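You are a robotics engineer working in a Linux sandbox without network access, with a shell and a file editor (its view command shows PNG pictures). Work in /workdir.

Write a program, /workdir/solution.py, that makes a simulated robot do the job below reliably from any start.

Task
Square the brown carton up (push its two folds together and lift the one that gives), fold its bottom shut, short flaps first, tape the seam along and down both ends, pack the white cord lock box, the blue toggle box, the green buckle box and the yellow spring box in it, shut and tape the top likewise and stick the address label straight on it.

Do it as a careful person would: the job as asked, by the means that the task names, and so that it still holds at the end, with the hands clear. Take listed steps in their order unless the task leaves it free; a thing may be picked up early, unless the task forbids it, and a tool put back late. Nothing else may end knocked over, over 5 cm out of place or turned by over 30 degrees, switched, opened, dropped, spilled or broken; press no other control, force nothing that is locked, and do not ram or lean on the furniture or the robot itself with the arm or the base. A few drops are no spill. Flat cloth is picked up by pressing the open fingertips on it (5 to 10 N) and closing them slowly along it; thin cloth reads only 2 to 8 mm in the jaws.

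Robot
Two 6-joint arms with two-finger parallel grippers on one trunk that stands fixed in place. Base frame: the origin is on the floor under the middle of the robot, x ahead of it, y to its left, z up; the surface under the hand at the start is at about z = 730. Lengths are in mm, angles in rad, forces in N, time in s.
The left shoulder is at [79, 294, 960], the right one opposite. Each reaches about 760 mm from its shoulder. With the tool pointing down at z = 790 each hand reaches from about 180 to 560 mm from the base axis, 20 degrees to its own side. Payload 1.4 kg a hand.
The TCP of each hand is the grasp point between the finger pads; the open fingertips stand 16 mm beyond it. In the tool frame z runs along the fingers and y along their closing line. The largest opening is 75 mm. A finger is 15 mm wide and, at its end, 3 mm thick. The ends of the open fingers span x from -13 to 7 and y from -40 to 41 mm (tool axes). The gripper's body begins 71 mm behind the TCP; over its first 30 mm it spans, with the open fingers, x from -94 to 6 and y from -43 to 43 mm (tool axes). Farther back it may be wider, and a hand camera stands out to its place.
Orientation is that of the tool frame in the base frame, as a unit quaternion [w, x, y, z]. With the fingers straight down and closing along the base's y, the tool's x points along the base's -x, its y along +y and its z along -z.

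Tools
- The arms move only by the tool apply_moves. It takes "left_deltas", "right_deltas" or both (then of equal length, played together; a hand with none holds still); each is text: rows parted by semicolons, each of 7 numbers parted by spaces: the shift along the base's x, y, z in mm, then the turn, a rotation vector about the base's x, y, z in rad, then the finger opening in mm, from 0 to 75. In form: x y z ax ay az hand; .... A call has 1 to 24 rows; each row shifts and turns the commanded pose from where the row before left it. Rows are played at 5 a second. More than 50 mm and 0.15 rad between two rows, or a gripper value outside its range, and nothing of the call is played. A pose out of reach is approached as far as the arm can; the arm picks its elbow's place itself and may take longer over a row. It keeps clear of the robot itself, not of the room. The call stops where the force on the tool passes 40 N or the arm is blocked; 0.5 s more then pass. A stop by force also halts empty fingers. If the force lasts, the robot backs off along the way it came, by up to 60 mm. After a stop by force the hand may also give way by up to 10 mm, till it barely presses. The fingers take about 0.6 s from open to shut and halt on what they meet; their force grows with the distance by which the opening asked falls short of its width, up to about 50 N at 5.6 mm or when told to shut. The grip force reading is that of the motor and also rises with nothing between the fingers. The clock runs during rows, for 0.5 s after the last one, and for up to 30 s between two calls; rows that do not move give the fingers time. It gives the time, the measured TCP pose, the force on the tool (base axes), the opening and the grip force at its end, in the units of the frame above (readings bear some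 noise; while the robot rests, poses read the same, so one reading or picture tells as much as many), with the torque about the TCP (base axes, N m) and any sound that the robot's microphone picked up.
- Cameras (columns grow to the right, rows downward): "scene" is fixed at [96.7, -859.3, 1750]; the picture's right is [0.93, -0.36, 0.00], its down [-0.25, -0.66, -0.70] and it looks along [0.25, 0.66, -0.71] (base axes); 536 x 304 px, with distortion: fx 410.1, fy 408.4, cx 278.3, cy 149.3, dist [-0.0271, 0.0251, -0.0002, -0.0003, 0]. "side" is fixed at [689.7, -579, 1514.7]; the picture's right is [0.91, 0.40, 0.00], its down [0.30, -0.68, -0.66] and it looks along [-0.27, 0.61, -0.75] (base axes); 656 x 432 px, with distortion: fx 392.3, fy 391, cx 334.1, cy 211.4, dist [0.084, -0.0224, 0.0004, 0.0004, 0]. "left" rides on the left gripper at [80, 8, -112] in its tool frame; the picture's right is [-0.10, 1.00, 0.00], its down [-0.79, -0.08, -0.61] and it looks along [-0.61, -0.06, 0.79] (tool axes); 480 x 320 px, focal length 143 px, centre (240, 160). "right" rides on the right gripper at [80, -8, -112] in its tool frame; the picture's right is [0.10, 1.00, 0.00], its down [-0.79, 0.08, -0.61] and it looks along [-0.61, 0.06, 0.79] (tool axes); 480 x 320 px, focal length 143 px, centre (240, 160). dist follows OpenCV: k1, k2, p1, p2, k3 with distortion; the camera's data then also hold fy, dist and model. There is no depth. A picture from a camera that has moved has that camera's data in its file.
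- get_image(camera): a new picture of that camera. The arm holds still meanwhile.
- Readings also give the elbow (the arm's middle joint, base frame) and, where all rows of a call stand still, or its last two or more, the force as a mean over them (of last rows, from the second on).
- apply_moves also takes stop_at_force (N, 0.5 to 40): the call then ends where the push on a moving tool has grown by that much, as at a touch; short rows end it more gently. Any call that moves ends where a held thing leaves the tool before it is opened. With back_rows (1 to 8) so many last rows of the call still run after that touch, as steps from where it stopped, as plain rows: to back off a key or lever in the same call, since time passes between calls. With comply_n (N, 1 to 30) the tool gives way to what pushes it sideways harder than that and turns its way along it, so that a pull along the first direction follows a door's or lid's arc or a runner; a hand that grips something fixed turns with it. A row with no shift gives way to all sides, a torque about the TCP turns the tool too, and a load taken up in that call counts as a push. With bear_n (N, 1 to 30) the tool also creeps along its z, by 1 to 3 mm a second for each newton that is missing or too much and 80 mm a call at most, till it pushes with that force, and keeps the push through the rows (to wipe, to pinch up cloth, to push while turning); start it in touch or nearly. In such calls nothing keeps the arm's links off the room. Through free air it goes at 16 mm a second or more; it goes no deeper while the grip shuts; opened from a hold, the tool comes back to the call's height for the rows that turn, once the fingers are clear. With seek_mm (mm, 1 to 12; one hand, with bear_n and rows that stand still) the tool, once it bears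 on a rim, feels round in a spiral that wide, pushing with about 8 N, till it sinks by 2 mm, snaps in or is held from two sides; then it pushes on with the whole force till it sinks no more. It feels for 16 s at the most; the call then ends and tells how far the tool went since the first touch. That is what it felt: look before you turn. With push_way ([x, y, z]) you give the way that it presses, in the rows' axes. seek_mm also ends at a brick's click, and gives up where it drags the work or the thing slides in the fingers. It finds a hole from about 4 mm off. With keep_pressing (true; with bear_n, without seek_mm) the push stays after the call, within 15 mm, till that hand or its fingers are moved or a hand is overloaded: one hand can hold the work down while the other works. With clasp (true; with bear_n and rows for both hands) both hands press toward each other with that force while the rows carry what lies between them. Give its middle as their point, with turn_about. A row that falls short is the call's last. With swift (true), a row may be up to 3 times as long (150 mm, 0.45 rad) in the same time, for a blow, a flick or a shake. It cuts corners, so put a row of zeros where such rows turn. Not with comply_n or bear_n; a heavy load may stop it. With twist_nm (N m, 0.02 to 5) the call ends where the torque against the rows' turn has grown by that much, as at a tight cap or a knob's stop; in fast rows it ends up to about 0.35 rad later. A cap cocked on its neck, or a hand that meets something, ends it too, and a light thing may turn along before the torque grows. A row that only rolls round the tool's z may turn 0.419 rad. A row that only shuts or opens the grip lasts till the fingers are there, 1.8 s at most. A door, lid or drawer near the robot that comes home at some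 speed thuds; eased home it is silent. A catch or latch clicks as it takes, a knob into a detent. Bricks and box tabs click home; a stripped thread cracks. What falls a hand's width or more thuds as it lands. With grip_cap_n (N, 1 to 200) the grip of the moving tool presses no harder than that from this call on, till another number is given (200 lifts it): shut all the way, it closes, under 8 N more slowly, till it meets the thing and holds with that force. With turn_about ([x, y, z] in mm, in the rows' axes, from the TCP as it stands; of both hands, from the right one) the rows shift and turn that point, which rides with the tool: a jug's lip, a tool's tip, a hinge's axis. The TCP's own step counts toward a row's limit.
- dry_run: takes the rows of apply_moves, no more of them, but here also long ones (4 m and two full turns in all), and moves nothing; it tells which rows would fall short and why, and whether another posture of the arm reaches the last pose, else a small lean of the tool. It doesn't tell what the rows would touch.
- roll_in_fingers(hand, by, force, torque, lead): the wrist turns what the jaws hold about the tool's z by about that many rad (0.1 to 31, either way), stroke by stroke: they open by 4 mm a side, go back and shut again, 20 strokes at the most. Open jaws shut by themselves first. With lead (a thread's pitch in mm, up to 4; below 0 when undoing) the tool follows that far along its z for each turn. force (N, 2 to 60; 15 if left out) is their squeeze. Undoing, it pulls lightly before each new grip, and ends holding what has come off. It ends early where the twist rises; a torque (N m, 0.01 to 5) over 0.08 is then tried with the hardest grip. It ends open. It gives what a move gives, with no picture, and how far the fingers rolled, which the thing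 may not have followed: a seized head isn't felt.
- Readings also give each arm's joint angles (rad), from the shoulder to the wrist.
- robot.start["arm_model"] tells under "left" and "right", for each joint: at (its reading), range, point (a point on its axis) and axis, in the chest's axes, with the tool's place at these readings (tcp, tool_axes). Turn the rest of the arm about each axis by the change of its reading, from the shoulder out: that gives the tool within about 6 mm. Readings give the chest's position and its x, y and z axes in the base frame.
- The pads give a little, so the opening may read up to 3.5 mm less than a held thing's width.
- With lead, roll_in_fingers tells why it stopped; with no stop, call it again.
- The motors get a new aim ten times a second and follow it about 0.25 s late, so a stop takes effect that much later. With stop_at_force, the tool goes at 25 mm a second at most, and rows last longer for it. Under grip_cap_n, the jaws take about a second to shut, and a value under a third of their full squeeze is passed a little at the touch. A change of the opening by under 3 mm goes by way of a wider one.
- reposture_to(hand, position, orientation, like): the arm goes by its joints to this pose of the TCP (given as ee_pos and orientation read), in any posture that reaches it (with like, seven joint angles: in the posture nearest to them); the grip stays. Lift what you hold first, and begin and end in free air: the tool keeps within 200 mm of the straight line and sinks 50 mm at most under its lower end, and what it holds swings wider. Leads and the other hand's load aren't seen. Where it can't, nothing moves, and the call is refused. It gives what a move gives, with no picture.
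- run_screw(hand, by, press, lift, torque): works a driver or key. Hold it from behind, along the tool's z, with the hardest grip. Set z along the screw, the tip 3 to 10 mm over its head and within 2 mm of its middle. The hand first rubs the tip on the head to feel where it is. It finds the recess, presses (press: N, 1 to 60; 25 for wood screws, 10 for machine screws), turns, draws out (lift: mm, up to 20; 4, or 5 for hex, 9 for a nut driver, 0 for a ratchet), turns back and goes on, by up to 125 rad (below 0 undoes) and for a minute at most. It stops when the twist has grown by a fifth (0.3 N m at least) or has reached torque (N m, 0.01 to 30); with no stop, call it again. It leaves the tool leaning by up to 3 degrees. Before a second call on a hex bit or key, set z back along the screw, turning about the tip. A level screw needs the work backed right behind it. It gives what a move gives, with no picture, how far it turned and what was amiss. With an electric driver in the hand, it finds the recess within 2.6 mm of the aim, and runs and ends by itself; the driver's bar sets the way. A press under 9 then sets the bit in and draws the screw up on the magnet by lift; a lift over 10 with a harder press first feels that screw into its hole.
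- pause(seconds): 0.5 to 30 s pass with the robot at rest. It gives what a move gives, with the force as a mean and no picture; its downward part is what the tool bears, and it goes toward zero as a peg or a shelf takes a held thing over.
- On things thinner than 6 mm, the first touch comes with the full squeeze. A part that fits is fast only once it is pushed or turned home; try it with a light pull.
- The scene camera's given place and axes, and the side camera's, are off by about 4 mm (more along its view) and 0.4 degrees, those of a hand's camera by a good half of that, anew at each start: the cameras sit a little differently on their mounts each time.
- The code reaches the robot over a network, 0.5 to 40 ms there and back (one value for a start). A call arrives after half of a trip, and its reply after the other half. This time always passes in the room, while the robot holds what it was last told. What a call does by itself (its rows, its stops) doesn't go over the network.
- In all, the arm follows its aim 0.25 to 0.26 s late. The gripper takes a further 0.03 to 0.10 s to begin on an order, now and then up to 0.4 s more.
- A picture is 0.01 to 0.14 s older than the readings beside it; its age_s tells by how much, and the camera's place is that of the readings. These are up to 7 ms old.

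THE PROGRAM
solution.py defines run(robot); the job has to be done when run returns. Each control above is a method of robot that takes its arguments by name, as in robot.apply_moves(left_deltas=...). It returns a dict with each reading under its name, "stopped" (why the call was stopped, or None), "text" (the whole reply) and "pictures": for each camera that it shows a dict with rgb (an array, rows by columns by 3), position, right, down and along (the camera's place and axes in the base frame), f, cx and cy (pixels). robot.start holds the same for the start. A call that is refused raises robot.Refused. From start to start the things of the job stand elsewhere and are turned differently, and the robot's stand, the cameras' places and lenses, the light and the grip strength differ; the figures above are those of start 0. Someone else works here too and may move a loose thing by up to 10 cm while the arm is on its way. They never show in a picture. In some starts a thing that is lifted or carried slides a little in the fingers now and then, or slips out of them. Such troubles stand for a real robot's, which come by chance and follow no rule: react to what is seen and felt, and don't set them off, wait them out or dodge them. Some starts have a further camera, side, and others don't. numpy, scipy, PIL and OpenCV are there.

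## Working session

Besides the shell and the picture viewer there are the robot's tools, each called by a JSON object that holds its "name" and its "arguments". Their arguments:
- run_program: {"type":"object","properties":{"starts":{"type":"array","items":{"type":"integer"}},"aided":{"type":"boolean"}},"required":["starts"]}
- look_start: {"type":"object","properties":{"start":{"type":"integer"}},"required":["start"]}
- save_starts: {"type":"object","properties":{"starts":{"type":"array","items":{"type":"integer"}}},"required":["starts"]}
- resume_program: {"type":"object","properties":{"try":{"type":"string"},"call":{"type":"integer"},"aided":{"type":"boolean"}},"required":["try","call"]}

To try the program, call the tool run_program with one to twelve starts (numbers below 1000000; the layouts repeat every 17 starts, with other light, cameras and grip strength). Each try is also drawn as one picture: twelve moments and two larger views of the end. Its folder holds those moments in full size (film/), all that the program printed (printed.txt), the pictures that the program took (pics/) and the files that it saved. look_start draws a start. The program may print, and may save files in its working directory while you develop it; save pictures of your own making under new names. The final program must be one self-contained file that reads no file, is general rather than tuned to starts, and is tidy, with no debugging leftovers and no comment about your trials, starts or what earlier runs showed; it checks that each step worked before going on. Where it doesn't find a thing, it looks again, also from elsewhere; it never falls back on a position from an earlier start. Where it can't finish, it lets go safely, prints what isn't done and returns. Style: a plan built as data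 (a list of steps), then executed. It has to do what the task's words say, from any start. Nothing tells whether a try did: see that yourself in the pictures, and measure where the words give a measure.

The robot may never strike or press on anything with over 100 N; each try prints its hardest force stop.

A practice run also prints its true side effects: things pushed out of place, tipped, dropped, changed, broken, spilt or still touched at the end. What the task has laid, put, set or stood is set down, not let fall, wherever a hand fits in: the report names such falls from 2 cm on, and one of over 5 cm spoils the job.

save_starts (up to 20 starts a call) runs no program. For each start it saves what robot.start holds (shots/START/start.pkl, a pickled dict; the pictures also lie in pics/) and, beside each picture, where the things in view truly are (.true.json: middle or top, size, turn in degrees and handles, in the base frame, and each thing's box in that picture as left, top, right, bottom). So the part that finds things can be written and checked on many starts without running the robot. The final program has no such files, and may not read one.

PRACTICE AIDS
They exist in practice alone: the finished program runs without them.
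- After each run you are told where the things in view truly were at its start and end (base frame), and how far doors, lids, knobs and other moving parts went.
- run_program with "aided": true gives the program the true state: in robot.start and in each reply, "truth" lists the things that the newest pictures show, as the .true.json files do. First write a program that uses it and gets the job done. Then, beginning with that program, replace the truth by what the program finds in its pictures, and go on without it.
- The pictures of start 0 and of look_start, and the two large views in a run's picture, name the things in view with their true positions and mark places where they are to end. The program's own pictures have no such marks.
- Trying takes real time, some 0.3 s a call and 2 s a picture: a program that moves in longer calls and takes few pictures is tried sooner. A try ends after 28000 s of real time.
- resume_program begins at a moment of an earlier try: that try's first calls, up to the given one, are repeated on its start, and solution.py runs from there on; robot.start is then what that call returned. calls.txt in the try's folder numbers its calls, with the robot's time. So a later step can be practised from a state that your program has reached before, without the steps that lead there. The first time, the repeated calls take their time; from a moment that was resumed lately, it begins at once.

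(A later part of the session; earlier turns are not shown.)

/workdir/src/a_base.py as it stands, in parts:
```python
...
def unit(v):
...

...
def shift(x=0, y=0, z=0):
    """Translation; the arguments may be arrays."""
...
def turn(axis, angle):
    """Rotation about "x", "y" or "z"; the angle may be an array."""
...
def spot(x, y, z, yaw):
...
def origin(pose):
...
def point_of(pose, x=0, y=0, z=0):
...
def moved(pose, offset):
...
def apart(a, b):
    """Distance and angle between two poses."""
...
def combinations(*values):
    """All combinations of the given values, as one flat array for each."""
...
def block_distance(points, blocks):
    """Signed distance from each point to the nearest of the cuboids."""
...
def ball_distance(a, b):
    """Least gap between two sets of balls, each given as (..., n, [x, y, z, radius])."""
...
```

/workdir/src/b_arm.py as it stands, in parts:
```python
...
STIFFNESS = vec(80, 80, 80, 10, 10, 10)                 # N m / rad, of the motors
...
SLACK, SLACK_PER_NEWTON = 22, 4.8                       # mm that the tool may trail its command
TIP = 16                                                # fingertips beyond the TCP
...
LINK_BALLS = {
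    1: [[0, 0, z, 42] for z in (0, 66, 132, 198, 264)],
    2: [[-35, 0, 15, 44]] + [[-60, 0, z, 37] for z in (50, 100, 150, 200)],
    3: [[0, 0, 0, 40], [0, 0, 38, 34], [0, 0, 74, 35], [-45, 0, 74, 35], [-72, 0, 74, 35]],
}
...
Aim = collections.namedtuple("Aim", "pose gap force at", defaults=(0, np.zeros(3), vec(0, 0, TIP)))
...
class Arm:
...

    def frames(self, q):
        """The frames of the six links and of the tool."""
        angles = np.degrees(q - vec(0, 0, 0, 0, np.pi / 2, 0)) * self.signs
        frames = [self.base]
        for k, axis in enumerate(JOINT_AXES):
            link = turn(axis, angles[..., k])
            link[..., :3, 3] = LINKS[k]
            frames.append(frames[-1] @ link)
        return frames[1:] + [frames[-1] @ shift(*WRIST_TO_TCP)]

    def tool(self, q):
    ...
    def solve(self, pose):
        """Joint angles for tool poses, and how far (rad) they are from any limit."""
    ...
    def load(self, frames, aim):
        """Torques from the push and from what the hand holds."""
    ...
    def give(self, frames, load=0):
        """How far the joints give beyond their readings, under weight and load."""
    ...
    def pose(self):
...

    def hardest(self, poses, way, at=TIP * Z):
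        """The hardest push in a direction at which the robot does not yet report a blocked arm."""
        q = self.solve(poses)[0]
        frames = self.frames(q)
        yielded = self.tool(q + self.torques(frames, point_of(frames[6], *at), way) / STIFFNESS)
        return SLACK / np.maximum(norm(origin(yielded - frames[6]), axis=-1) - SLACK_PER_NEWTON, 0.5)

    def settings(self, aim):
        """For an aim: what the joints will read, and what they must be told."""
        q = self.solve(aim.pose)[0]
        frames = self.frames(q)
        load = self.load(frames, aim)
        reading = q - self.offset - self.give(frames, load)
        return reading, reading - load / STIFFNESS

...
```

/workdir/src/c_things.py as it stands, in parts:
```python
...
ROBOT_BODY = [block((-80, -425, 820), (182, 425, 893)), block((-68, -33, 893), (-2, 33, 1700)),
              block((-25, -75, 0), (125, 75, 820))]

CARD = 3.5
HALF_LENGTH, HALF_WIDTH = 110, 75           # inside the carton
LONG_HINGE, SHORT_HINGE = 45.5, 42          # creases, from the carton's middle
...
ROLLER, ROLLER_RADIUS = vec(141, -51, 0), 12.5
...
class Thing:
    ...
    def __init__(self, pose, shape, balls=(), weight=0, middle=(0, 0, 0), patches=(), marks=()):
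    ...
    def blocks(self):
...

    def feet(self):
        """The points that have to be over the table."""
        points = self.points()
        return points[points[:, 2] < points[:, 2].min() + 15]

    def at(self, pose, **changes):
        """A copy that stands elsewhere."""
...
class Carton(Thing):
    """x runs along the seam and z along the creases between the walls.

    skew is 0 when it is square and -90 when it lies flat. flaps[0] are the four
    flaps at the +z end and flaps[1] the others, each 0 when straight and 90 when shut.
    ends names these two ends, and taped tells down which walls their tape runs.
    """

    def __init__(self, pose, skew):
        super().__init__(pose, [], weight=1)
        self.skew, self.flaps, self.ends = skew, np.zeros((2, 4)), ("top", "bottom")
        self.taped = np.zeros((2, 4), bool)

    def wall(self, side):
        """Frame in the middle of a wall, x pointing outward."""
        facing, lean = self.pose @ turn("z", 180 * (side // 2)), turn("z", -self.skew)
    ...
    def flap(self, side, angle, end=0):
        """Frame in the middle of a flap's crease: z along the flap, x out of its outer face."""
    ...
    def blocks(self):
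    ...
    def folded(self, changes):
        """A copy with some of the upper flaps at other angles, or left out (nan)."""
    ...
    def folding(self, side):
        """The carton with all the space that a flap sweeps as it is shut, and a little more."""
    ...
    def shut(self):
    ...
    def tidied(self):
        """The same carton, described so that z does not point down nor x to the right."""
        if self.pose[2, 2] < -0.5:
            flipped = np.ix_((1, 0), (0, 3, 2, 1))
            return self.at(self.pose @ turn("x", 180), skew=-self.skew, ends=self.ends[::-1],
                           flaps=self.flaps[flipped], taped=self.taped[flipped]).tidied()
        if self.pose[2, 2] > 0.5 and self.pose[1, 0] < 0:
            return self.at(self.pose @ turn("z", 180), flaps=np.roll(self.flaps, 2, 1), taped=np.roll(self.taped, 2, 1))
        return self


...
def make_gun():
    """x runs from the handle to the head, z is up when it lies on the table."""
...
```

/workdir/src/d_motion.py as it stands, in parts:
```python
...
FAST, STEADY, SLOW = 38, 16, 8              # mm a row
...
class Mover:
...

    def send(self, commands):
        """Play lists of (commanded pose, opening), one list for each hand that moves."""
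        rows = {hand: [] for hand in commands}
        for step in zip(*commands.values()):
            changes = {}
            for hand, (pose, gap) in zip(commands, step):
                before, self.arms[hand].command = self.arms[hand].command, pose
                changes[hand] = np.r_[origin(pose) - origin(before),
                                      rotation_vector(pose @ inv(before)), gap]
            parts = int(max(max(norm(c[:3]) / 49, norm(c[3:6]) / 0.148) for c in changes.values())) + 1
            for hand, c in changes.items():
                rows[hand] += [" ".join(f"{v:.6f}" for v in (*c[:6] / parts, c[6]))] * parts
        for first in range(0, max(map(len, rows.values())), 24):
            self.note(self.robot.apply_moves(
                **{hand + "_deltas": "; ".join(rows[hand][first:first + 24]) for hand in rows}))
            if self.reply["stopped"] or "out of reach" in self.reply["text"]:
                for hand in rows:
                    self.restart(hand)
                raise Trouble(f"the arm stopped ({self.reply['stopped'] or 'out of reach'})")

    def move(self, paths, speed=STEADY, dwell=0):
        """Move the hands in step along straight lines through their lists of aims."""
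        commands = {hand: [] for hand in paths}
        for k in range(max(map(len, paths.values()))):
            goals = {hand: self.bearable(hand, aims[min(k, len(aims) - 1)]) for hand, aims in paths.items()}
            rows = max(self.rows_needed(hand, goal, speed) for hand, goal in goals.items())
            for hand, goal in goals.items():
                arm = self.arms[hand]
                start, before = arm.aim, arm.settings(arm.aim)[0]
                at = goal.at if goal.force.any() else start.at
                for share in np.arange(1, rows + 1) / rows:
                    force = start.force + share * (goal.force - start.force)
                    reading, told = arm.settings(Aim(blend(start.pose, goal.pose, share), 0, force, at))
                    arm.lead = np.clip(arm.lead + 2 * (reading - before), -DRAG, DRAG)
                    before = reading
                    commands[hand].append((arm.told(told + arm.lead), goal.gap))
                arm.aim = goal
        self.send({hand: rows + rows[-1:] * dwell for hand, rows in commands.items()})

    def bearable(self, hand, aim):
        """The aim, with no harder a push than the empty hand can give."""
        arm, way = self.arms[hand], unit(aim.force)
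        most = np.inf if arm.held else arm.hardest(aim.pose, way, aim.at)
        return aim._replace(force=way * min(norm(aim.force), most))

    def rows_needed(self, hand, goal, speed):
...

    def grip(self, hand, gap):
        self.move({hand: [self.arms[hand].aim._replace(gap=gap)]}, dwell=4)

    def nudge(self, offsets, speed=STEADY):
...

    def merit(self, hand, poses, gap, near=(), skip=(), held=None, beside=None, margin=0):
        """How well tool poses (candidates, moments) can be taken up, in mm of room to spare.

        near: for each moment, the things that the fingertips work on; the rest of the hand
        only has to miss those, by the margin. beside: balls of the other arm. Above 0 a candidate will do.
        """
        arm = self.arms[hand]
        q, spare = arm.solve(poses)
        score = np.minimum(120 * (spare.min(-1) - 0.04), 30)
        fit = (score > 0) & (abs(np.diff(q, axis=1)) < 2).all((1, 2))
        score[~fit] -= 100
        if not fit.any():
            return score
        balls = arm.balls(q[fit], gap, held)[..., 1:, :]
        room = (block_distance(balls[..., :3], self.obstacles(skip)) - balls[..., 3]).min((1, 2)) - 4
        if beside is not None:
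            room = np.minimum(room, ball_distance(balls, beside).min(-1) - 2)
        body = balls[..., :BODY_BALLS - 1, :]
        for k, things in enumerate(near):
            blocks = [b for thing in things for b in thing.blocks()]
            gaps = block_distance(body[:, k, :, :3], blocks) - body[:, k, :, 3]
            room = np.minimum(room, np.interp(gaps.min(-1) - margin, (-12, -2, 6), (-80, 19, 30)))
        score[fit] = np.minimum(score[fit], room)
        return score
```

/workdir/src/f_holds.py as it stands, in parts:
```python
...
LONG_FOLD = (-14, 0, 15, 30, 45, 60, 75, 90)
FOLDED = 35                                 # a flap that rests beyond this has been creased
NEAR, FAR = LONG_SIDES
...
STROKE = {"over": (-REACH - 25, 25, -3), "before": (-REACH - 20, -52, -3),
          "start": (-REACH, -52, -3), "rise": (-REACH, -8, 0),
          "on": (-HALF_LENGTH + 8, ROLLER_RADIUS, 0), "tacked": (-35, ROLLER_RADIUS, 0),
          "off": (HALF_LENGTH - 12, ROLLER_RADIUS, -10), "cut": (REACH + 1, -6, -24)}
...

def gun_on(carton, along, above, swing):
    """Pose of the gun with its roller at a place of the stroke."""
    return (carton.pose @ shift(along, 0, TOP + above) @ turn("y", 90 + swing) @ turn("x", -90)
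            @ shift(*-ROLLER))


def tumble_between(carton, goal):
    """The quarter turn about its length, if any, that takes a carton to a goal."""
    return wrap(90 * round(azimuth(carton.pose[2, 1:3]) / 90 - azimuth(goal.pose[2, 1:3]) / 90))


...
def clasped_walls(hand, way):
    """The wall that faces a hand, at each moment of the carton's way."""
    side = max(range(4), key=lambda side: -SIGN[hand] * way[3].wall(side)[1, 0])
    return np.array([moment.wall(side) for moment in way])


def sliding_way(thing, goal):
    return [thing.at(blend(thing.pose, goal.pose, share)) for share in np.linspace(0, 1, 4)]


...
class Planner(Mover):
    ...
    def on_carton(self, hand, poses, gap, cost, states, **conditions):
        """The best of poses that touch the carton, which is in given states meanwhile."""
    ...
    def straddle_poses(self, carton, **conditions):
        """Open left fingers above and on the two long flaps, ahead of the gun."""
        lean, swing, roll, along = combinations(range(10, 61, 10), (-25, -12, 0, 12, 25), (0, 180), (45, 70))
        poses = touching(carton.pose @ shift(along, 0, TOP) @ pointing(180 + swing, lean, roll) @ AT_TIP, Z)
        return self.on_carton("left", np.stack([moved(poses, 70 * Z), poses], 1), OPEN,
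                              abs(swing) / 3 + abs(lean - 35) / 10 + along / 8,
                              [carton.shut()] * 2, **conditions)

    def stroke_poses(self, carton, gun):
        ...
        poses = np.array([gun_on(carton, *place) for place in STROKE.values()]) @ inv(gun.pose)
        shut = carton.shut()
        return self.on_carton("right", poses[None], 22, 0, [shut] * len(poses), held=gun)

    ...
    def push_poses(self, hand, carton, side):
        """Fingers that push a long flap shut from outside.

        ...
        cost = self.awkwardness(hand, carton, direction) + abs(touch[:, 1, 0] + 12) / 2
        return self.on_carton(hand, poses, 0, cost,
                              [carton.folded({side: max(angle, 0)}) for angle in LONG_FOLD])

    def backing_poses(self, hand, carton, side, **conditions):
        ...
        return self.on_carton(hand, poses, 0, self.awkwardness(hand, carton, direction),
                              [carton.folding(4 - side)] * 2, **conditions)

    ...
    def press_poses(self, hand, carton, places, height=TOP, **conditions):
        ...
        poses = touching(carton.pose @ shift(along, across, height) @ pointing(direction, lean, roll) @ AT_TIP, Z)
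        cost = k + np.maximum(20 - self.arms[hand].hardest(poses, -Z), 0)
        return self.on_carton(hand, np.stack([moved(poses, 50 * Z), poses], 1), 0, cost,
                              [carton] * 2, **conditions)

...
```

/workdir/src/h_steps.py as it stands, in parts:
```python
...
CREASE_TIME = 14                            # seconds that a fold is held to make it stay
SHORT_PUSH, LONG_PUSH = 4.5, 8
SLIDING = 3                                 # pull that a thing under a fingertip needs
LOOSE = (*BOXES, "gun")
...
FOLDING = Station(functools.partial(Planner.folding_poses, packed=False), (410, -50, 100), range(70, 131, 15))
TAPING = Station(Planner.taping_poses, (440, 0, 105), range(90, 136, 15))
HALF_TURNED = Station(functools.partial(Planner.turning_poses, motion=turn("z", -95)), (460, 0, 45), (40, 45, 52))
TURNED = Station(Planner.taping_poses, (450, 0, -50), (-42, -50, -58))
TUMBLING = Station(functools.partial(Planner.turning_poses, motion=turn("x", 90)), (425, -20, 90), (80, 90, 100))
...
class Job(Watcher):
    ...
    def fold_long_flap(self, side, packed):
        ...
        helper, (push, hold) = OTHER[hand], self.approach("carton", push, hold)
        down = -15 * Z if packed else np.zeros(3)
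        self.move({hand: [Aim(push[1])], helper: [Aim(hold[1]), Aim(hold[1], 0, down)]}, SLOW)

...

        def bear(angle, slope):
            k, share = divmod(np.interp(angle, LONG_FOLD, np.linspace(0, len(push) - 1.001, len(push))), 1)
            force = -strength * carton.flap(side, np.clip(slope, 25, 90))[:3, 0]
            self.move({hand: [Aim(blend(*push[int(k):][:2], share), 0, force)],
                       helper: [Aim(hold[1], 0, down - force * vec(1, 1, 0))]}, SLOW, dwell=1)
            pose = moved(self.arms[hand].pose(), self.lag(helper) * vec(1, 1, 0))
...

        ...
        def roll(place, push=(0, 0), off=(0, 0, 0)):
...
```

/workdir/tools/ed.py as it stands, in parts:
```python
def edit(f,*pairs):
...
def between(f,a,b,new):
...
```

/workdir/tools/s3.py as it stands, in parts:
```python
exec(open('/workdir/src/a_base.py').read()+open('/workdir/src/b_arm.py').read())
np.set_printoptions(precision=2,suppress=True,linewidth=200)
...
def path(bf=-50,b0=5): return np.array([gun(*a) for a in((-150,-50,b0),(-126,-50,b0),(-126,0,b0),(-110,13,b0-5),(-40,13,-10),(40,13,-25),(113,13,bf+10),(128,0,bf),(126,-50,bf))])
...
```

```bash
cd /workdir && cat tools/fake.py tools/all.sh tools/ed.py tools/lg tools/lh tools/mm.py tools/lv.py; nproc; free -g; df -h /workdir | tail -1
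```

```text
"""dry test of the job's logic with an ideal robot and ideal sight: fake.py layouts..."""
import sys; sys.path[:0]=['/workdir','/workdir/tools']
import dev; from dev import *
from lay import start,truth
from sv import true,load,ST
def send(m,commands):
    for h,rows in commands.items():
        a=m.arms[h]; a.command=rows[-1][0]; a.reading=a.settings(a.aim)[0]; g=rows[-1][1]
        m.reply[h+'_finger_gap']=g or (50 if h=='left' else 22)*(not m.reply[h+'_finger_gap']<15)
    m.rows=getattr(m,'rows',0)+len(rows)+2.5
GUNS={3:(480,-380,0),8:(420,-380,0),11:(470,-340,0),14:(570,-340,0),16:(470,-370,0),15:(150,-560,-45)}
def layout(i):
    f='/tmp/lay%d.pk'%i
    if not os.path.exists(f):
        if i in ST: m,V=load(i); m.take_stock(V[:10]); m.take_stock(V)
        else:
            class R: start=start(i)
            m=Watcher(R); V=m.first_look(); m.take_stock(V)
        G=true(i); G.setdefault('gun',GUNS.get(i))
        for n,t in SMALL_THINGS.items():
            if n not in m.things: print('guess',i,n); g=G[n]; m.record(n,t.at(spot(g[0],g[1],t.pose[2,3],g[2] if n in('gun','label') else wrap(g[2],180))))
        pickle.dump({n:t.pose for n,t in m.things.items()},open(f,'wb'))
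    return pickle.load(open(f,'rb'))
P=lambda t:'%d,%d/%d'%(*origin(t.pose)[:2],yaw_of(t.pose))
class Fake(Job):
    send=send; anchor=wait=peek=see_held=track=views_of=lambda *a:0; tape_shows=lambda m:True
    def see(m,n): return m.things[n]
    confirm=see
    def survey(m):
        K={**SMALL_THINGS,'carton':make_flat_carton(),'table':make_table(),'stand':make_stand()}
        for n,p in m.lay.items():
            if n in K: m.record(n,K[n].at(p))
    def put(m,h,pose):
        t=m.arms[h].held
        if pose is not t.rest: print(' %s>%s'%(t.name[:3],P(t.at(pose))),end='')
        super().put(h,pose)
    def drag(m,n,way,c): print(' drag-%s>%s'%(n[:3],P(way[-1])),end=''); super().drag(n,way,c)
    def clasp(m,n,way,c): print(' >%s'%P(way[-1]),end=''); super().clasp(n,way,c)
    def reach(m,*c):
        if min(x.merit for x in c)<3: print(' (merit %.0f)'%min(x.merit for x in c),end='')
        super().reach(*c)
def make(i):
    class R: start=start(i); Refused=ZeroDivisionError
    m=Fake(R); m.lay=layout(i); return m
if __name__=='__main__':
    S.TRIES=2
    for i in map(int,sys.argv[1:]):
        m=make(i); t0=time.time(); print('LAYOUT',i,end=':')
        for k in range(len(PLAN)):
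            t1=time.time(); print('' if k%5 else ' [%d]'%k,end=''); r=m.robot; m.robot=None; m.views={}; pickle.dump(m,open('/tmp/f%d_%d.pk'%(i,k),'wb')); m.robot=r
            if not perform(m,PLAN[k]): print('FAILED',k); break
            if time.time()-t1>10: print(' {%d: %.0fs}'%(k,time.time()-t1),end='')
        print(' cpu %.0f sim %.0f'%(time.time()-t0,getattr(m,'rows',0)/5),flush=True)
#!/bin/bash
# dry run of the given layouts, two at a time
export OMP_NUM_THREADS=1; cd /workdir
echo ${@:-$(seq 0 16)} | tr ' ' '\n' | xargs -P2 -I{} sh -c 'timeout ${T:-200} python -u tools/fake.py {} > /tmp/fake{}.txt 2>&1'
for i in ${@:-$(seq 0 16)}; do cut -c1-900 /tmp/fake$i.txt | tail -6; done
def edit(f,*pairs):
    f='/workdir/src/'+f; s=open(f).read()
    for a,b in pairs:
        assert s.count(a)==1,(f,a,s.count(a)); s=s.replace(a,b)
    open(f,'w').write(s)
def between(f,a,b,new):
    f='/workdir/src/'+f; s=open(f).read(); i=s.index(a); j=s.index(b,i) if b else len(s); open(f,'w').write(s[:i]+new+s[j:])
#!/bin/bash
# lg run start pattern [from to]
awk -v a=${4:-0} -v b=${5:-99999} '{ if (match($0,/#[0-9]+|!! [0-9]+/)) { s=substr($0,RSTART,RLENGTH); gsub(/[^0-9]/,"",s); n=s+0 } if (n>=a && n<=b) print }' /workdir/runs/$(printf %03d $1)_start$2/log.txt | grep -E "${3:-.}" | grep -v 'heard: rip' | cut -c1-190 | sed -E 's/ +/ /g; s/\.([] ])/\1/g; s/\[ /[/g; s/-0([] ])/0\1/g; s/^(#[0-9]+) [0-9]+s/\1/; s/ (fl)?\[(0|nan|-?[12]) (0|nan|-?[12]) (0|nan|-?[12]) (0|nan|-?[12])\]//g'
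#!/bin/bash
# lh run start from to [exclude pattern]: very compact log
/workdir/tools/lg $1 $2 . $3 $4 | grep -vE "${5:-steer|confirm (gun|blue|yellow|green|white)|see gun}" | sed -E 's/confirm carton/cc/; s/see carton/sc/; s/ real .*//; s/ d[0-9.]+ / /; s/ \[90 90 90 90\]//; s/; the commanded pose.*//' | cut -c1-150
"""mm.py layout_step STATION yaws [x0 x1 y0 y1]: merit map (loose things ignored); letters: e edge, o obstacle"""
import sys; sys.path[:0]=['/workdir','/workdir/tools']
from fake import *
m=pickle.load(open('/tmp/f%s.pk'%sys.argv[1],'rb')); st=getattr(S,sys.argv[2]); m.ignored=LOOSE
x0,x1,y0,y1=map(int,sys.argv[4:8]); c=m.things['carton']
level=inv(spot(*origin(c.pose)[:2],0,yaw_of(c.pose)))@c.pose
for yaw in map(int,sys.argv[3].split(',')):
    print('yaw',yaw,'y:',list(range(y1,y0-1,-45)))
    for x in range(x1,x0-1,-30):
        row=[]
        for y in range(y1,y0-1,-45):
            p=c.at(spot(x,y,0,yaw)@level)
            e=(TABLE_HALF-abs(carry(inv(m.things['table'].pose),p.feet())[:,:2])).min()-BRINK; f=m.footing(p,('carton',),4)
            if f<-30: row.append('-'); continue
            row.append(('e' if e<0 else 'o' if f<0 else '')+','.join('%d'%max(ch.merit,-99) if ch.merit>-90 else 'X' for ch in st.needs(m,p.tidied())))
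        print(x,' | '.join(row))
"""lv.py half [c] run:start:look ... -> the views of logged looks with the fitted outline"""
import sys; sys.path[:0]=['/workdir','/workdir/tools']
from dev import *
from mont import mont
ims=[]; L=[]; last=[None]*3; C='c' in sys.argv; RE='r' in sys.argv
for a in sys.argv[2+C+RE:]:
    p=a.split(':'); cams=(p+['lrs'])[3]; p=[x or l for x,l in zip(p,last)]; last=p
    o=look(*p); t=getattr(o['sighting'],'thing',None) or o['m'].things['carton']
    if RE:
        m=o['m']; n=o['name']
        if n in SMALL_THINGS: m.things[n]=SMALL_THINGS[n].at(m.things[n].pose)
        x=m.sighting(n,o['views']); t=x.thing; print(a,x[1:])
    for v in o['views']:
        v.scr=o['m'].screens((o['name'],'feeder'*(o['name']=='label')))
        if v.file[4] in cams:
            for c in range(1+C): ims.append(zoom(v,[t],origin(t.pose),float(sys.argv[1]),c,330)); L.append(p[1]+':'+v.file)
mont(ims,'/workdir/v/m.png',4,1.0,L)
2
               total        used        free      shared  buff/cache   available
Mem:               3           0           3           0           0           3
Swap:              0           0           0
/dev/vda        252G  4.5G   77G   6% /
```

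```bash
cd /workdir && for s in 0 7 10; do echo "== $s"; n=$(grep -iE "left the|slip|lost" runs/078_start$s/log.txt | head -1); echo "$n" | cut -c1-200; k=$(echo "$n" | grep -oE '[0-9]+' | head -1); awk -v a=$((k-5)) -v b=$((k+1)) '$1>=a && $1<=b' runs/078_start$s/calls.txt | cut -c1-110; done
```

```text
== 0
  !! 71 stopped in row 20 (left hand): the held thing left the tool; the commanded pose is now the measured one
66 123.4 s apply_moves
67 124.4 s apply_moves
68 126.1 s apply_moves
69 127.9 s apply_moves
70 130.0 s apply_moves
71 135.6 s apply_moves
72 137.0 s apply_moves
== 7
  !! 300 stopped in row 8 (right hand): the held thing left the tool; the commanded pose is now the measured one
295 531.4 s apply_moves
296 532.4 s apply_moves
297 534.1 s apply_moves
298 536.1 s apply_moves
299 538.2 s apply_moves
300 540.3 s apply_moves
301 541.7 s apply_moves
== 10
  !! 418 stopped in row 3 (right hand): the held thing left the tool; the commanded pose is now the measured one
413 725.7 s apply_moves
414 727.4 s apply_moves
415 729.4 s apply_moves
416 731.5 s apply_moves
417 737.1 s apply_moves
418 738.2 s apply_moves
419 742.7 s apply_moves
```

```bash
cd /workdir && cp -r src /workdir/src_078 && cat > /tmp/e1.py <<'EOF'
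import sys; sys.path.insert(0,'/workdir/tools')
from ed import *
between('b_arm.py','    def hardest(','    def settings(','''    def strength(self, aim):
        """How many times an aim's push the arm can give before the robot reports it as blocked."""
        q = self.solve(aim.pose)[0]
        frames = self.frames(q)
        trail = norm(origin(self.tool(q + self.load(frames, aim) / STIFFNESS) - frames[6]), axis=-1)
        felt = norm(aim.force + (self.held.weight * Z if self.held else 0), axis=-1)
        return SLACK / np.maximum(trail - SLACK_PER_NEWTON * felt, 1)

''')
edit('b_arm.py',('''    def frames(self, q):''','''    def holding(self, thing):
        twin = copy.copy(self)
        twin.held = thing
        return twin

    def frames(self, q):'''))
edit('d_motion.py',
('def send(self, commands):','def send(self, commands, **options):'),
('for hand in rows}))\n','for hand in rows}, **options))\n'),
('def move(self, paths, speed=STEADY, dwell=0):','def move(self, paths, speed=STEADY, dwell=0, **options):'),
('for hand, rows in commands.items()})\n','for hand, rows in commands.items()}, **options)\n'),
('''        """The aim, with no harder a push than the empty hand can give."""
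        arm, way = self.arms[hand], unit(aim.force)
        most = np.inf if arm.held else arm.hardest(aim.pose, way, aim.at)
        return aim._replace(force=way * min(norm(aim.force), most))
''','''        """The aim, with no harder a push than the arm can give."""
        return aim._replace(force=aim.force * min(self.arms[hand].strength(aim), 1))
'''),
('''    def grip(self, hand, gap):
        self.move({hand: [self.arms[hand].aim._replace(gap=gap)]}, dwell=4)
''','''    def grip(self, hand, gap, **options):
        self.move({hand: [self.arms[hand].aim._replace(gap=gap)]}, dwell=4, **options)
'''),
('held=None, beside=None, margin=0):','held=None, beside=None, margin=0,\n              pushes=None, at=TIP * Z):'),
('''        only has to miss those, by the margin. beside: balls of the other arm. Above 0 a candidate will do.
        """
        arm = self.arms[hand]
''','''        only has to miss those, by the margin. beside: balls of the other arm. pushes: for each
        moment, the force to exert at a point of the tool. Above 0 a candidate will do.
        """
        arm = self.arms[hand].holding(held)
'''),
('''        score[fit] = np.minimum(score[fit], room)
        return score''','''        score[fit] = np.minimum(score[fit], room)
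        fit = score > -20
        if pushes is not None and fit.any():
            score[fit] = np.minimum(score[fit], pushing_merit(arm, Aim(poses[fit], gap, pushes, at), beside))
        return score


def pushing_merit(arm, aims, beside):
    """Whether an arm is strong enough, and the robot will accept the commands that lie beyond its poses."""
    balls = arm.balls(arm.settings(aims)[1], aims.gap)[..., len(LINK_BALLS[1]):, :]
    room = (block_distance(balls[..., :3], ROBOT_BODY) - balls[..., 3]).min((1, 2))
    if beside is not None:
        room = np.minimum(room, ball_distance(balls, beside).min(-1) - 12)
    return np.minimum(np.interp(arm.strength(aims).min(-1), (0, 0.45, 1, 1.3), (-15, 0, 19, 30)),
                      np.interp(room, (-40, 0, 12), (-30, 8, 30)))'''))
edit('c_things.py',
("        super().__init__(pose, [], weight=1)\n","        super().__init__(pose, [], weight=CARTON_WEIGHT)\n"),
("CARD = 3.5\n","CARD, CARTON_WEIGHT = 3.5, 1\n"),
('''    ends names these two ends, and taped tells down which walls their tape runs.
''','''    ends names these two ends, and taped tells down which walls their tape runs.
    middle is that of its contents.
'''),
('''    def feet(self):
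        feet = super().feet()''','''    def balance_point(self):
        poses, halves = map(np.array, zip(*self.blocks()))
        own, contents = np.average(origin(poses), 0, halves.prod(1)), point_of(self.pose, *self.middle)
        return contents + (own - contents) * CARTON_WEIGHT / self.weight

    def feet(self):
        feet = super().feet()'''),
('''            return self.at(self.pose @ turn("z", 180), flaps=np.roll(self.flaps, 2, 1), taped=np.roll(self.taped, 2, 1))''',
'''            return self.at(self.pose @ turn("z", 180), middle=self.middle * vec(-1, -1, 1),
                           flaps=np.roll(self.flaps, 2, 1), taped=np.roll(self.taped, 2, 1))'''))
edit('f_holds.py',
('''    """The wall that faces a hand, at each moment of the carton's way."""
    side = max(range(4), key=lambda side: -SIGN[hand] * way[3].wall(side)[1, 0])
    return np.array([moment.wall(side) for moment in way])
''','''    """The wall that faces a hand, at each moment of the carton's way.

    The frame is at the point from which the carton hangs as it is to land.
    """
    side = max(range(4), key=lambda side: -SIGN[hand] * way[3].wall(side)[1, 0])
    pivot = point_of(inv(way[-1].wall(side)), *way[-1].balance_point() + 14 * Z)
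    return np.array([moment.wall(side) for moment in way]) @ shift(0, *np.clip(pivot[1:], -24, 24))
'''),
('''combinations(range(10, 61, 10), (-25, -12, 0, 12, 25), (0, 180), (45, 70))''','''combinations(range(10, 61, 10), range(-45, 46, 9), (0, 180), (45, 70))'''),
('''                              [carton.shut()] * 2, **conditions)''','''                              [carton.shut()] * 2, pushes=np.outer((0, -HOLD_PUSH), Z), **conditions)'''),
('''        shut = carton.shut()
        return self.on_carton("right", poses[None], 22, 0, [shut] * len(poses), held=gun)''',
'''        pushes = np.array([roller_push(carton, place) for place in STROKE])
        return self.on_carton("right", poses[None], 22, 0, [carton.shut()] * len(poses), held=gun,
                              pushes=1.15 * pushes, at=point_of(gun.pose, *ROLLER))'''),
('''def tumble_between(''','''def roller_push(carton, place):
    """The force that makes the tape stick at a place of the stroke."""
    return 5 * carton.pose[:3, 0] * (place in ("start", "rise")) - 6.5 * Z * (place in ("on", "tacked", "off"))


def tumble_between('''),
('''FOLDED = 35 ''','''SHORT_PUSH, LONG_PUSH, HOLD_PUSH = 4.5, 8, 19    # to fold a flap, and to hold flaps down
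FOLDED = 35 '''),
('''        return self.on_carton(hand, poses, 0, cost,
                              [carton.folded({side: max(angle, 0)}) for angle in LONG_FOLD])''',
'''        pushes = np.array([long_push(carton, side, angle + 12, (LONG_PUSH + 4) * (angle >= 0)) for angle in LONG_FOLD])
        return self.on_carton(hand, poses, 0, cost,
                              [carton.folded({side: max(angle, 0)}) for angle in LONG_FOLD], pushes=pushes)'''),
('''def gun_on(''','''def long_push(carton, side, slope, size):
    return -size * carton.flap(side, np.clip(slope, 25, 90))[:3, 0]


def gun_on('''),
('''        cost = k + np.maximum(20 - self.arms[hand].hardest(poses, -Z), 0)
        return self.on_carton(hand, np.stack([moved(poses, 50 * Z), poses], 1), 0, cost,
                              [carton] * 2, **conditions)''','''        return self.on_carton(hand, np.stack([moved(poses, 50 * Z), poses], 1), 0, k,
                              [carton] * 2, pushes=np.outer((0, -15), Z), **conditions)'''),
('''                              [carton.folding(4 - side)] * 2, **conditions)''','''                              [carton.folding(4 - side)] * 2, pushes=np.outer((0, -LONG_PUSH), wall[:3, 0]), **conditions)'''),
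)
edit('h_steps.py',("SHORT_PUSH, LONG_PUSH = 4.5, 8\n",""),
("            force = -strength * carton.flap(side, np.clip(slope, 25, 90))[:3, 0]\n","            force = long_push(carton, side, slope, strength)\n"),
("        down = -15 * Z if packed else np.zeros(3)\n","        down, backing = (-15 * Z, 0.4) if packed else (np.zeros(3), 1)\n"),
("down - force * vec(1, 1, 0))","down - backing * force * vec(1, 1, 0))"))
EOF
python /tmp/e1.py && sed -i 's/def send(m,commands):/def send(m,commands,**o):/' tools/fake.py && export OMP_NUM_THREADS=1 && ls /tmp/f0_*.pk | wc -l && python tools/mm.py 0_7 TAPING 90,105,120,135 390 540 -135 135
```

```text
25
yaw 90 y: [135, 90, 45, 0, -45, -90, -135]
540 0,22 | 1,19 | 2,11 | 3,5 | 5,2 | 7,0 | 10,-6
510 1,30 | 2,28 | 2,27 | 4,18 | 6,5 | 9,2 | 12,-3
480 2,30 | 3,30 | 3,30 | 4,29 | 7,17 | 10,6 | 13,0
450 4,30 | 4,30 | 4,30 | 5,30 | 7,30 | 11,16 | 15,5
420 5,26 | 5,30 | 5,30 | 6,30 | 8,26 | 12,28 | 16,9
390 7,30 | 7,30 | 6,30 | 7,30 | 8,30 | 13,29 | 15,21
yaw 105 y: [135, 90, 45, 0, -45, -90, -135]
540 0,30 | 2,28 | 4,16 | 7,12 | 8,5 | 8,0 | 9,-7
510 1,30 | 3,26 | 5,30 | 8,17 | 9,10 | 10,0 | 10,-1
480 2,30 | 3,30 | 6,30 | 9,30 | 11,23 | 11,9 | 12,3
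450 2,30 | 4,30 | 6,30 | 10,30 | 12,28 | 13,17 | 13,7
420 3,30 | 4,30 | 7,28 | 11,30 | 14,30 | 15,29 | 14,15
390 3,30 | 5,30 | 7,30 | 11,30 | 15,30 | 17,30 | 16,24
yaw 120 y: [135, 90, 45, 0, -45, -90, -135]
540 3,30 | 4,30 | 5,23 | 7,15 | 8,5 | 11,1 | 14,-4
510 3,30 | 5,30 | 6,30 | 8,25 | 9,15 | 12,3 | 15,1
480 4,30 | 6,30 | 7,30 | 9,30 | 10,23 | 13,13 | 16,2
450 5,29 | 8,30 | 9,30 | 10,30 | 11,30 | 13,24 | 17,9
420 6,30 | 9,30 | 10,30 | 11,30 | 12,30 | 14,30 | 17,16
390 6,30 | 10,30 | 12,30 | 13,30 | 13,30 | 14,30 | 17,27
yaw 135 y: [135, 90, 45, 0, -45, -90, -135]
540 4,30 | 5,30 | 7,27 | 10,17 | 13,8 | 16,2 | 20,-5
510 4,30 | 6,30 | 9,30 | 12,28 | 15,18 | 19,7 | 25,0
480 5,30 | 7,30 | 9,30 | 12,27 | 17,26 | 24,10 | 30,5
450 6,30 | 8,30 | 10,30 | 13,30 | 17,27 | 26,25 | 30,8
420 6,30 | 8,30 | 10,30 | 13,30 | 18,30 | 26,19 | 30,18
390 7,30 | 9,30 | 11,30 | 13,30 | 18,30 | 25,27 | 30,20
```

```bash
cd /workdir && export OMP_NUM_THREADS=1 && cat > /tmp/t.py <<'EOF'
import sys; sys.path[:0]=['/workdir','/workdir/tools']
from fake import *
m=pickle.load(open('/tmp/f0_7.pk','rb')); c=m.things['carton']; gun=make_gun().at(inv(TAPING_GRIP)); a=m.arms['right'].holding(gun)
for p in ((440,0,90),(440,45,105),(440,0,105),(420,-60,105),(420,-60,120),(430,-60,135)):
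    k=c.at(spot(p[0],p[1],c.pose[2,3],p[2])); out=[]
    for pl in ('start','rise','on','tacked','off'):
        aim=Aim(gun_on(k,*STROKE[pl])@inv(gun.pose),0,roller_push(k,pl),point_of(gun.pose,*ROLLER))
        q=a.solve(aim.pose)[0]; fr=a.frames(q); T=a.tool(q-a.load(fr,aim)/STIFFNESS)
        out.append('%s %.0fmm %.0fdeg F%.1f s%.2f'%(pl,*apart(T,fr[6]),norm(aim.force+4.5*Z),a.strength(aim)))
    print(p,' | '.join(out))
EOF
python /tmp/t.py; for s in 0 1 3 5 7 9 10 12; do grep -c . runs/078_start$s/log.txt >/dev/null; grep -B2 -E "blocked" runs/078_start$s/log.txt | grep -v TROUBLE | cut -c1-170 | sed "s/^/$s /"; done | head -30
```

```text
(440, 0, 90) start 68mm 17deg F6.7 s0.65 | rise 68mm 18deg F6.7 s0.68 | on 23mm 6deg F2.0 s1.63 | tacked 22mm 6deg F2.0 s1.71 | off 27mm 8deg F2.0 s1.24
(440, 45, 105) start 66mm 15deg F6.7 s0.68 | rise 67mm 15deg F6.7 s0.67 | on 24mm 5deg F2.0 s1.46 | tacked 25mm 6deg F2.0 s1.41 | off 29mm 8deg F2.0 s1.08
(440, 0, 105) start 60mm 13deg F6.7 s0.82 | rise 62mm 14deg F6.7 s0.78 | on 23mm 5deg F2.0 s1.57 | tacked 24mm 6deg F2.0 s1.46 | off 29mm 8deg F2.0 s1.12
(420, -60, 105) start 50mm 11deg F6.7 s1.28 | rise 53mm 12deg F6.7 s1.11 | on 21mm 4deg F2.0 s1.87 | tacked 23mm 5deg F2.0 s1.59 | off 27mm 7deg F2.0 s1.21
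(420, -60, 120) start 38mm 8deg F6.7 s3.47 | rise 41mm 9deg F6.7 s2.44 | on 16mm 3deg F2.0 s3.16 | tacked 20mm 4deg F2.0 s2.15 | off 25mm 6deg F2.0 s1.43
(430, -60, 135) start 34mm 8deg F6.7 s9.43 | rise 36mm 8deg F6.7 s5.43 | on 12mm 2deg F2.0 s8.85 | tacked 14mm 2deg F2.0 s4.74 | off 17mm 4deg F2.0 s2.88
0 #358 627s steer L[-2.  4. -0.][-2.  2. 21.] R[ 2. -3.  2.][ 2. -4. -3.]
0   !! 359 heard: rip, snap
0   !! 359 stopped in row 6 (right hand): the arm was blocked; the commanded pose is now the measured one
0   !! 360 stopped in row 10 (right hand): the arm was blocked; the commanded pose is now the measured one
10 #357 615s steer L[-1.  1.  1.][ 0.  0. 24.] R[ 1. -3. -1.][-1. -7. -4.]
10   !! 358 heard: rip, snap
10   !! 358 stopped in row 6 (right hand): the arm was blocked; the commanded pose is now the measured one
```

```bash
cd /workdir && tools/lh 78 0 345 362 'xxx' ; echo; tools/lh 78 10 345 360 xxx; echo; for s in 1 3 5 7 9 12; do echo -n "$s: "; grep -B6 -E "held right" runs/078_start$s/log.txt | grep "confirm carton" | awk '{print $8}' | uniq | tr '\n' ' '; echo; done
```

```text
#347 cc 90/8 ls 406,-37/106 sk3 [90 51 90 49] err [5 3 0] -0.2 sk3 fl[99 53 99 50]
#351 cc 66/1 ls 407,-35/105 sk2 err [4 5 0] -1.2 sk3 fl[99 90 99 90]
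#352 held right 92/22 lrs 464,-239/93 err [5 0 0] -3.8 tilt 91
#358 steer L[-2 4 0][-2 2 21] R[2 -3 2][2 -4 -3]
 !! 359 stopped in row 6 (right hand): the arm was blocked
#359 TROUBLE tape the bottom from one end: the arm stopped (stopped in row 6 (right hand): the arm was blocked
 !! 360 stopped in row 10 (right hand): the arm was blocked

#346 cc 52/30 ls 471,-1/89 sk2 [90 54 90 60] err [7 -1 0] -0.1 sk3 fl[99 53 100 52]
#350 cc 55/17 ls 471,-1/90 sk4 err [7 -1 0] 1.0 sk3 fl[99 90 100 90]
#351 held right 95/36 lrs 465,-213/84 err [5 -5 -3] 5.2 tilt 91
#357 steer L[-1 1 1][0 0 24] R[1 -3 -1][-1 -7 -4]
 !! 358 stopped in row 6 (right hand): the arm was blocked
#358 TROUBLE tape the bottom from one end: the arm stopped (stopped in row 6 (right hand): the arm was blocked
#360 put gun 478,-389/54

1: 447,-80/121 449,-84/121 
3: 410,-6/102 409,-4/102 451,1/131 451,0/132 436,19/134 437,19/135 421,38/137 422,37/136 
5: 414,-49/81 449,-6/130 450,-5/130 
7: 
9: 410,-9/103 410,-8/103 451,-1/133 452,-0/133 436,21/136 436,21/137 412,42/140 439,-1/106 442,-1/106 441,-0/106 445,2/106 443,0/106 446,0/106 406,-31/92 443,4/104 443,1/144 438,87/87 439,87/88 
12: 380,-50/88 378,-47/87 392,1/141 392,-1/141 372,18/142 371,18/142 
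```

```bash
cd /workdir && export OMP_NUM_THREADS=1 && cat > /tmp/e1.py <<'EOF'
import sys; sys.path.insert(0,'/workdir/tools')
from ed import *
edit('b_arm.py',('''        felt = norm(aim.force + (self.held.weight * Z if self.held else 0), axis=-1)
        return SLACK / np.maximum(trail - SLACK_PER_NEWTON * felt, 1)
''','''        push = norm(aim.force, axis=-1)
        return SLACK / np.maximum(trail * (push > 0) - SLACK_PER_NEWTON * push, 1)
'''))
edit('d_motion.py',('''        """The aim, with no harder a push than the arm can give."""
        return aim._replace(force=aim.force * min(self.arms[hand].strength(aim), 1))
''','''        """The aim, with no harder a push than the empty hand can give."""
        arm = self.arms[hand]
        return aim if arm.held else aim._replace(force=aim.force * min(arm.strength(aim), 1))
'''))
edit('f_holds.py',('pushes=1.15 * pushes','pushes=pushes'))
edit('h_steps.py',('(440, 0, 105), range(90, 136, 15))','(430, -60, 124), (116, 124, 132))'),
('(450, 0, -50), (-42, -50, -58))','(440, -45, -52), (-44, -52, -60))'))
EOF
python /tmp/e1.py; python tools/mm.py 0_7 TAPING 108,116,124,132 390 480 -135 90;  python tools/mm.py 0_4 FOLDING 85,100,115,130 390 480 -135 90; python tools/mm.py 0_16 CLOSING 75,90,105,120 390 480 -90 135
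```

```text
yaw 108 y: [90, 45, 0, -45, -90, -135]
480 1,30 | 2,30 | 5,27 | 9,23 | 15,11 | 23,1
450 1,30 | 3,30 | 6,30 | 10,30 | 17,20 | 30,9
420 2,30 | 3,30 | 6,30 | 11,30 | 20,30 | 30,17
390 2,30 | 4,30 | 6,30 | 12,30 | 23,30 | 30,21
yaw 116 y: [90, 45, 0, -45, -90, -135]
480 2,30 | 5,30 | 8,30 | 14,26 | 22,13 | 30,2
450 3,30 | 5,30 | 10,30 | 16,30 | 27,19 | 30,10
420 3,30 | 6,30 | 11,30 | 19,30 | 30,30 | 30,18
390 3,30 | 6,30 | 11,30 | 21,30 | 30,30 | 30,26
yaw 124 y: [90, 45, 0, -45, -90, -135]
480 4,30 | 8,30 | 13,30 | 20,27 | 30,15 | 30,3
450 5,30 | 9,30 | 15,30 | 24,28 | 30,20 | 30,9
420 6,30 | 10,30 | 17,30 | 29,30 | 30,30 | 30,18
390 6,30 | 11,30 | 19,30 | 30,30 | 30,28 | 30,23
yaw 132 y: [90, 45, 0, -45, -90, -135]
480 7,30 | 11,30 | 18,29 | 26,29 | 30,10 | 30,5
450 8,30 | 13,30 | 21,30 | 30,29 | 30,24 | 30,8
420 9,30 | 15,30 | 25,30 | 30,30 | 30,27 | 30,11
390 10,30 | 17,30 | 29,30 | 30,30 | 30,27 | 30,16
yaw 85 y: [90, 45, 0, -45, -90, -135]
480 15,2,0,30,10,-15 | 19,17,-2,30,18,-20 | 19,19,0,30,30,-11 | 10,19,1,29,22,-11 | -20,19,5,30,10,-11 | X,19,11,30,2,-8
450 19,16,6,28,14,2 | 19,19,2,28,30,-11 | 19,19,0,27,30,-6 | 19,19,2,30,29,0 | 10,19,7,30,19,6 | -20,19,14,30,5,7
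420 19,19,17,30,27,4 | 19,19,15,30,29,3 | 19,19,10,30,30,12 | 19,19,14,30,30,17 | 19,19,17,30,29,18 | 6,18,19,30,14,16
390 19,19,20,24,29,6 | 19,19,20,24,30,11 | 19,19,17,28,30,14 | 19,19,21,28,30,21 | 19,19,23,30,30,20 | 18,19,23,30,20,18
yaw 100 y: [90, 45, 0, -45, -90, -135]
480 19,-20,7,30,10,5 | 19,6,3,27,18,5 | 19,12,0,27,30,2 | 19,7,-2,30,30,-10 | 5,1,0,30,30,-12 | X,-20,2,30,4,-19
450 19,6,8,30,16,12 | 19,19,5,30,30,18 | 19,19,0,30,28,15 | 19,19,1,30,30,5 | 18,13,6,20,30,4 | 1,4,11,20,5,-10
420 19,19,18,30,29,22 | 19,19,19,30,28,22 | 19,19,16,30,30,18 | 19,19,14,27,30,10 | 19,20,16,27,30,6 | 13,12,16,27,30,10
390 19,19,26,30,30,26 | 19,19,22,30,30,26 | 19,19,20,30,30,17 | 19,19,20,25,30,14 | 19,19,20,25,30,15 | 19,18,20,25,30,8
yaw 115 y: [90, 45, 0, -45, -90, -135]
480 19,X,11,30,14,27 | 19,X,6,30,24,22 | 19,X,3,30,30,21 | 19,X,0,30,30,19 | 11,X,-4,30,30,14 | X,X,2,20,30,3
450 19,X,15,30,24,27 | 19,X,19,30,29,28 | 19,X,19,30,29,28 | 19,X,14,30,30,25 | 19,X,6,30,28,19 | 5,X,6,18,30,11
420 19,-20,26,30,30,29 | 19,-20,29,30,30,29 | 19,-20,29,30,30,29 | 19,-20,20,30,30,29 | 19,-20,12,22,30,29 | 17,X,0,30,30,21
390 19,12,30,30,30,30 | 19,12,30,30,30,30 | 19,10,30,29,30,30 | 19,5,26,30,30,30 | 19,-20,20,21,30,30 | 19,-20,22,21,30,29
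yaw 130 y: [90, 45, 0, -45, -90, -135]
480 19,X,22,30,15,30 | 19,X,13,30,25,30 | 19,X,10,30,30,29 | 19,X,10,30,30,29 | 11,X,0,30,30,24 | X,X,3,13,30,18
450 19,X,26,30,24,30 | 19,X,24,30,30,30 | 19,X,21,30,30,30 | 19,X,19,30,30,29 | 19,X,6,28,30,30 | 5,X,10,5,30,23
420 19,X,30,30,30,30 | 19,X,27,30,30,30 | 19,X,30,30,30,30 | 19,X,25,30,30,30 | 19,X,10,29,30,30 | 17,X,6,30,30,30
390 19,X,29,30,30,30 | 19,X,29,30,30,30 | 19,X,30,30,29,30 | 19,X,30,30,29,30 | 19,X,15,30,30,30 | 19,X,10,30,30,30
yaw 75 y: [135, 90, 45, 0, -45, -90]
480 14,30,3,3,29,-16 | 17,30,1,7,29,3 | 17,30,-1,6,30,6 | 14,30,-5,6,30,8 | 11,30,-6,-8,30,11 | -20,30,-62,12,18,15
450 20,30,8,14,29,1 | 19,30,7,14,29,10 | 19,30,4,17,29,17 | 19,30,1,27,29,21 | 17,30,-3,16,30,22 | 12,30,-7,10,23,21
420 20,30,19,14,29,18 | 19,30,19,14,29,22 | 19,30,11,20,29,23 | 19,30,6,26,30,25 | 19,30,2,26,29,25 | 19,30,-4,16,28,25
390 20,30,21,5,28,21 | 20,30,19,15,29,22 | 19,30,12,23,29,25 | 19,30,6,26,30,29 | 19,30,0,21,30,29 | 19,30,0,26,29,30
yaw 90 y: [135, 90, 45, 0, -45, -90]
480 19,23,5,14,7,-9 | 19,29,1,19,16,-21 | 19,30,1,-21,30,-20 | 19,30,-2,26,30,-20 | 19,30,-5,21,30,-20 | 9,30,-6,26,16,-21
450 19,30,12,14,10,9 | 19,30,11,21,20,9 | 19,30,8,28,30,0 | 19,30,4,28,30,-13 | 19,30,-1,26,30,0 | 19,30,-4,26,20,9
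420 19,30,21,27,15,15 | 19,30,21,28,29,5 | 19,30,14,28,30,7 | 19,30,8,28,30,3 | 19,30,3,28,30,7 | 19,30,0,28,29,5
390 19,30,23,17,24,11 | 19,30,21,28,30,22 | 19,30,15,28,30,18 | 19,30,8,28,30,13 | 19,30,4,28,30,18 | 19,30,0,28,30,22
yaw 105 y: [135, 90, 45, 0, -45, -90]
480 19,3,8,12,7,17 | 19,16,3,20,18,15 | 19,20,3,22,30,11 | 19,25,0,26,30,8 | 19,27,-3,28,30,6 | 18,26,-5,24,29,3
450 19,18,16,17,12,24 | 19,30,16,26,23,21 | 19,29,15,26,30,22 | 19,29,15,28,29,21 | 19,30,9,29,29,17 | 19,30,4,29,29,10
420 19,30,26,26,20,25 | 19,28,23,27,28,25 | 19,30,21,28,29,25 | 19,30,15,29,30,25 | 19,30,10,29,29,23 | 19,30,4,28,29,22
390 19,29,28,26,23,28 | 19,30,29,26,29,30 | 19,30,28,26,30,29 | 19,30,15,29,30,29 | 19,30,11,29,29,25 | 19,28,6,28,29,22
yaw 120 y: [135, 90, 45, 0, -45, -90]
480 19,X,14,10,8,26 | 19,X,14,10,19,23 | 19,X,14,10,30,25 | 19,X,15,14,30,26 | 19,X,10,15,30,25 | 19,X,4,22,30,15
450 19,X,23,10,13,30 | 19,X,24,12,26,30 | 19,0,26,14,30,30 | 19,5,26,20,30,30 | 19,8,15,29,30,30 | 19,8,7,29,30,26
420 19,0,30,12,21,30 | 19,10,30,16,30,30 | 19,17,30,23,30,30 | 19,22,30,29,30,30 | 19,25,18,29,30,30 | 19,25,10,28,30,30
390 19,15,30,19,27,30 | 19,26,30,26,30,30 | 19,29,30,28,28,30 | 19,30,30,29,30,30 | 19,30,21,29,30,30 | 19,30,13,-1,30,30
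```

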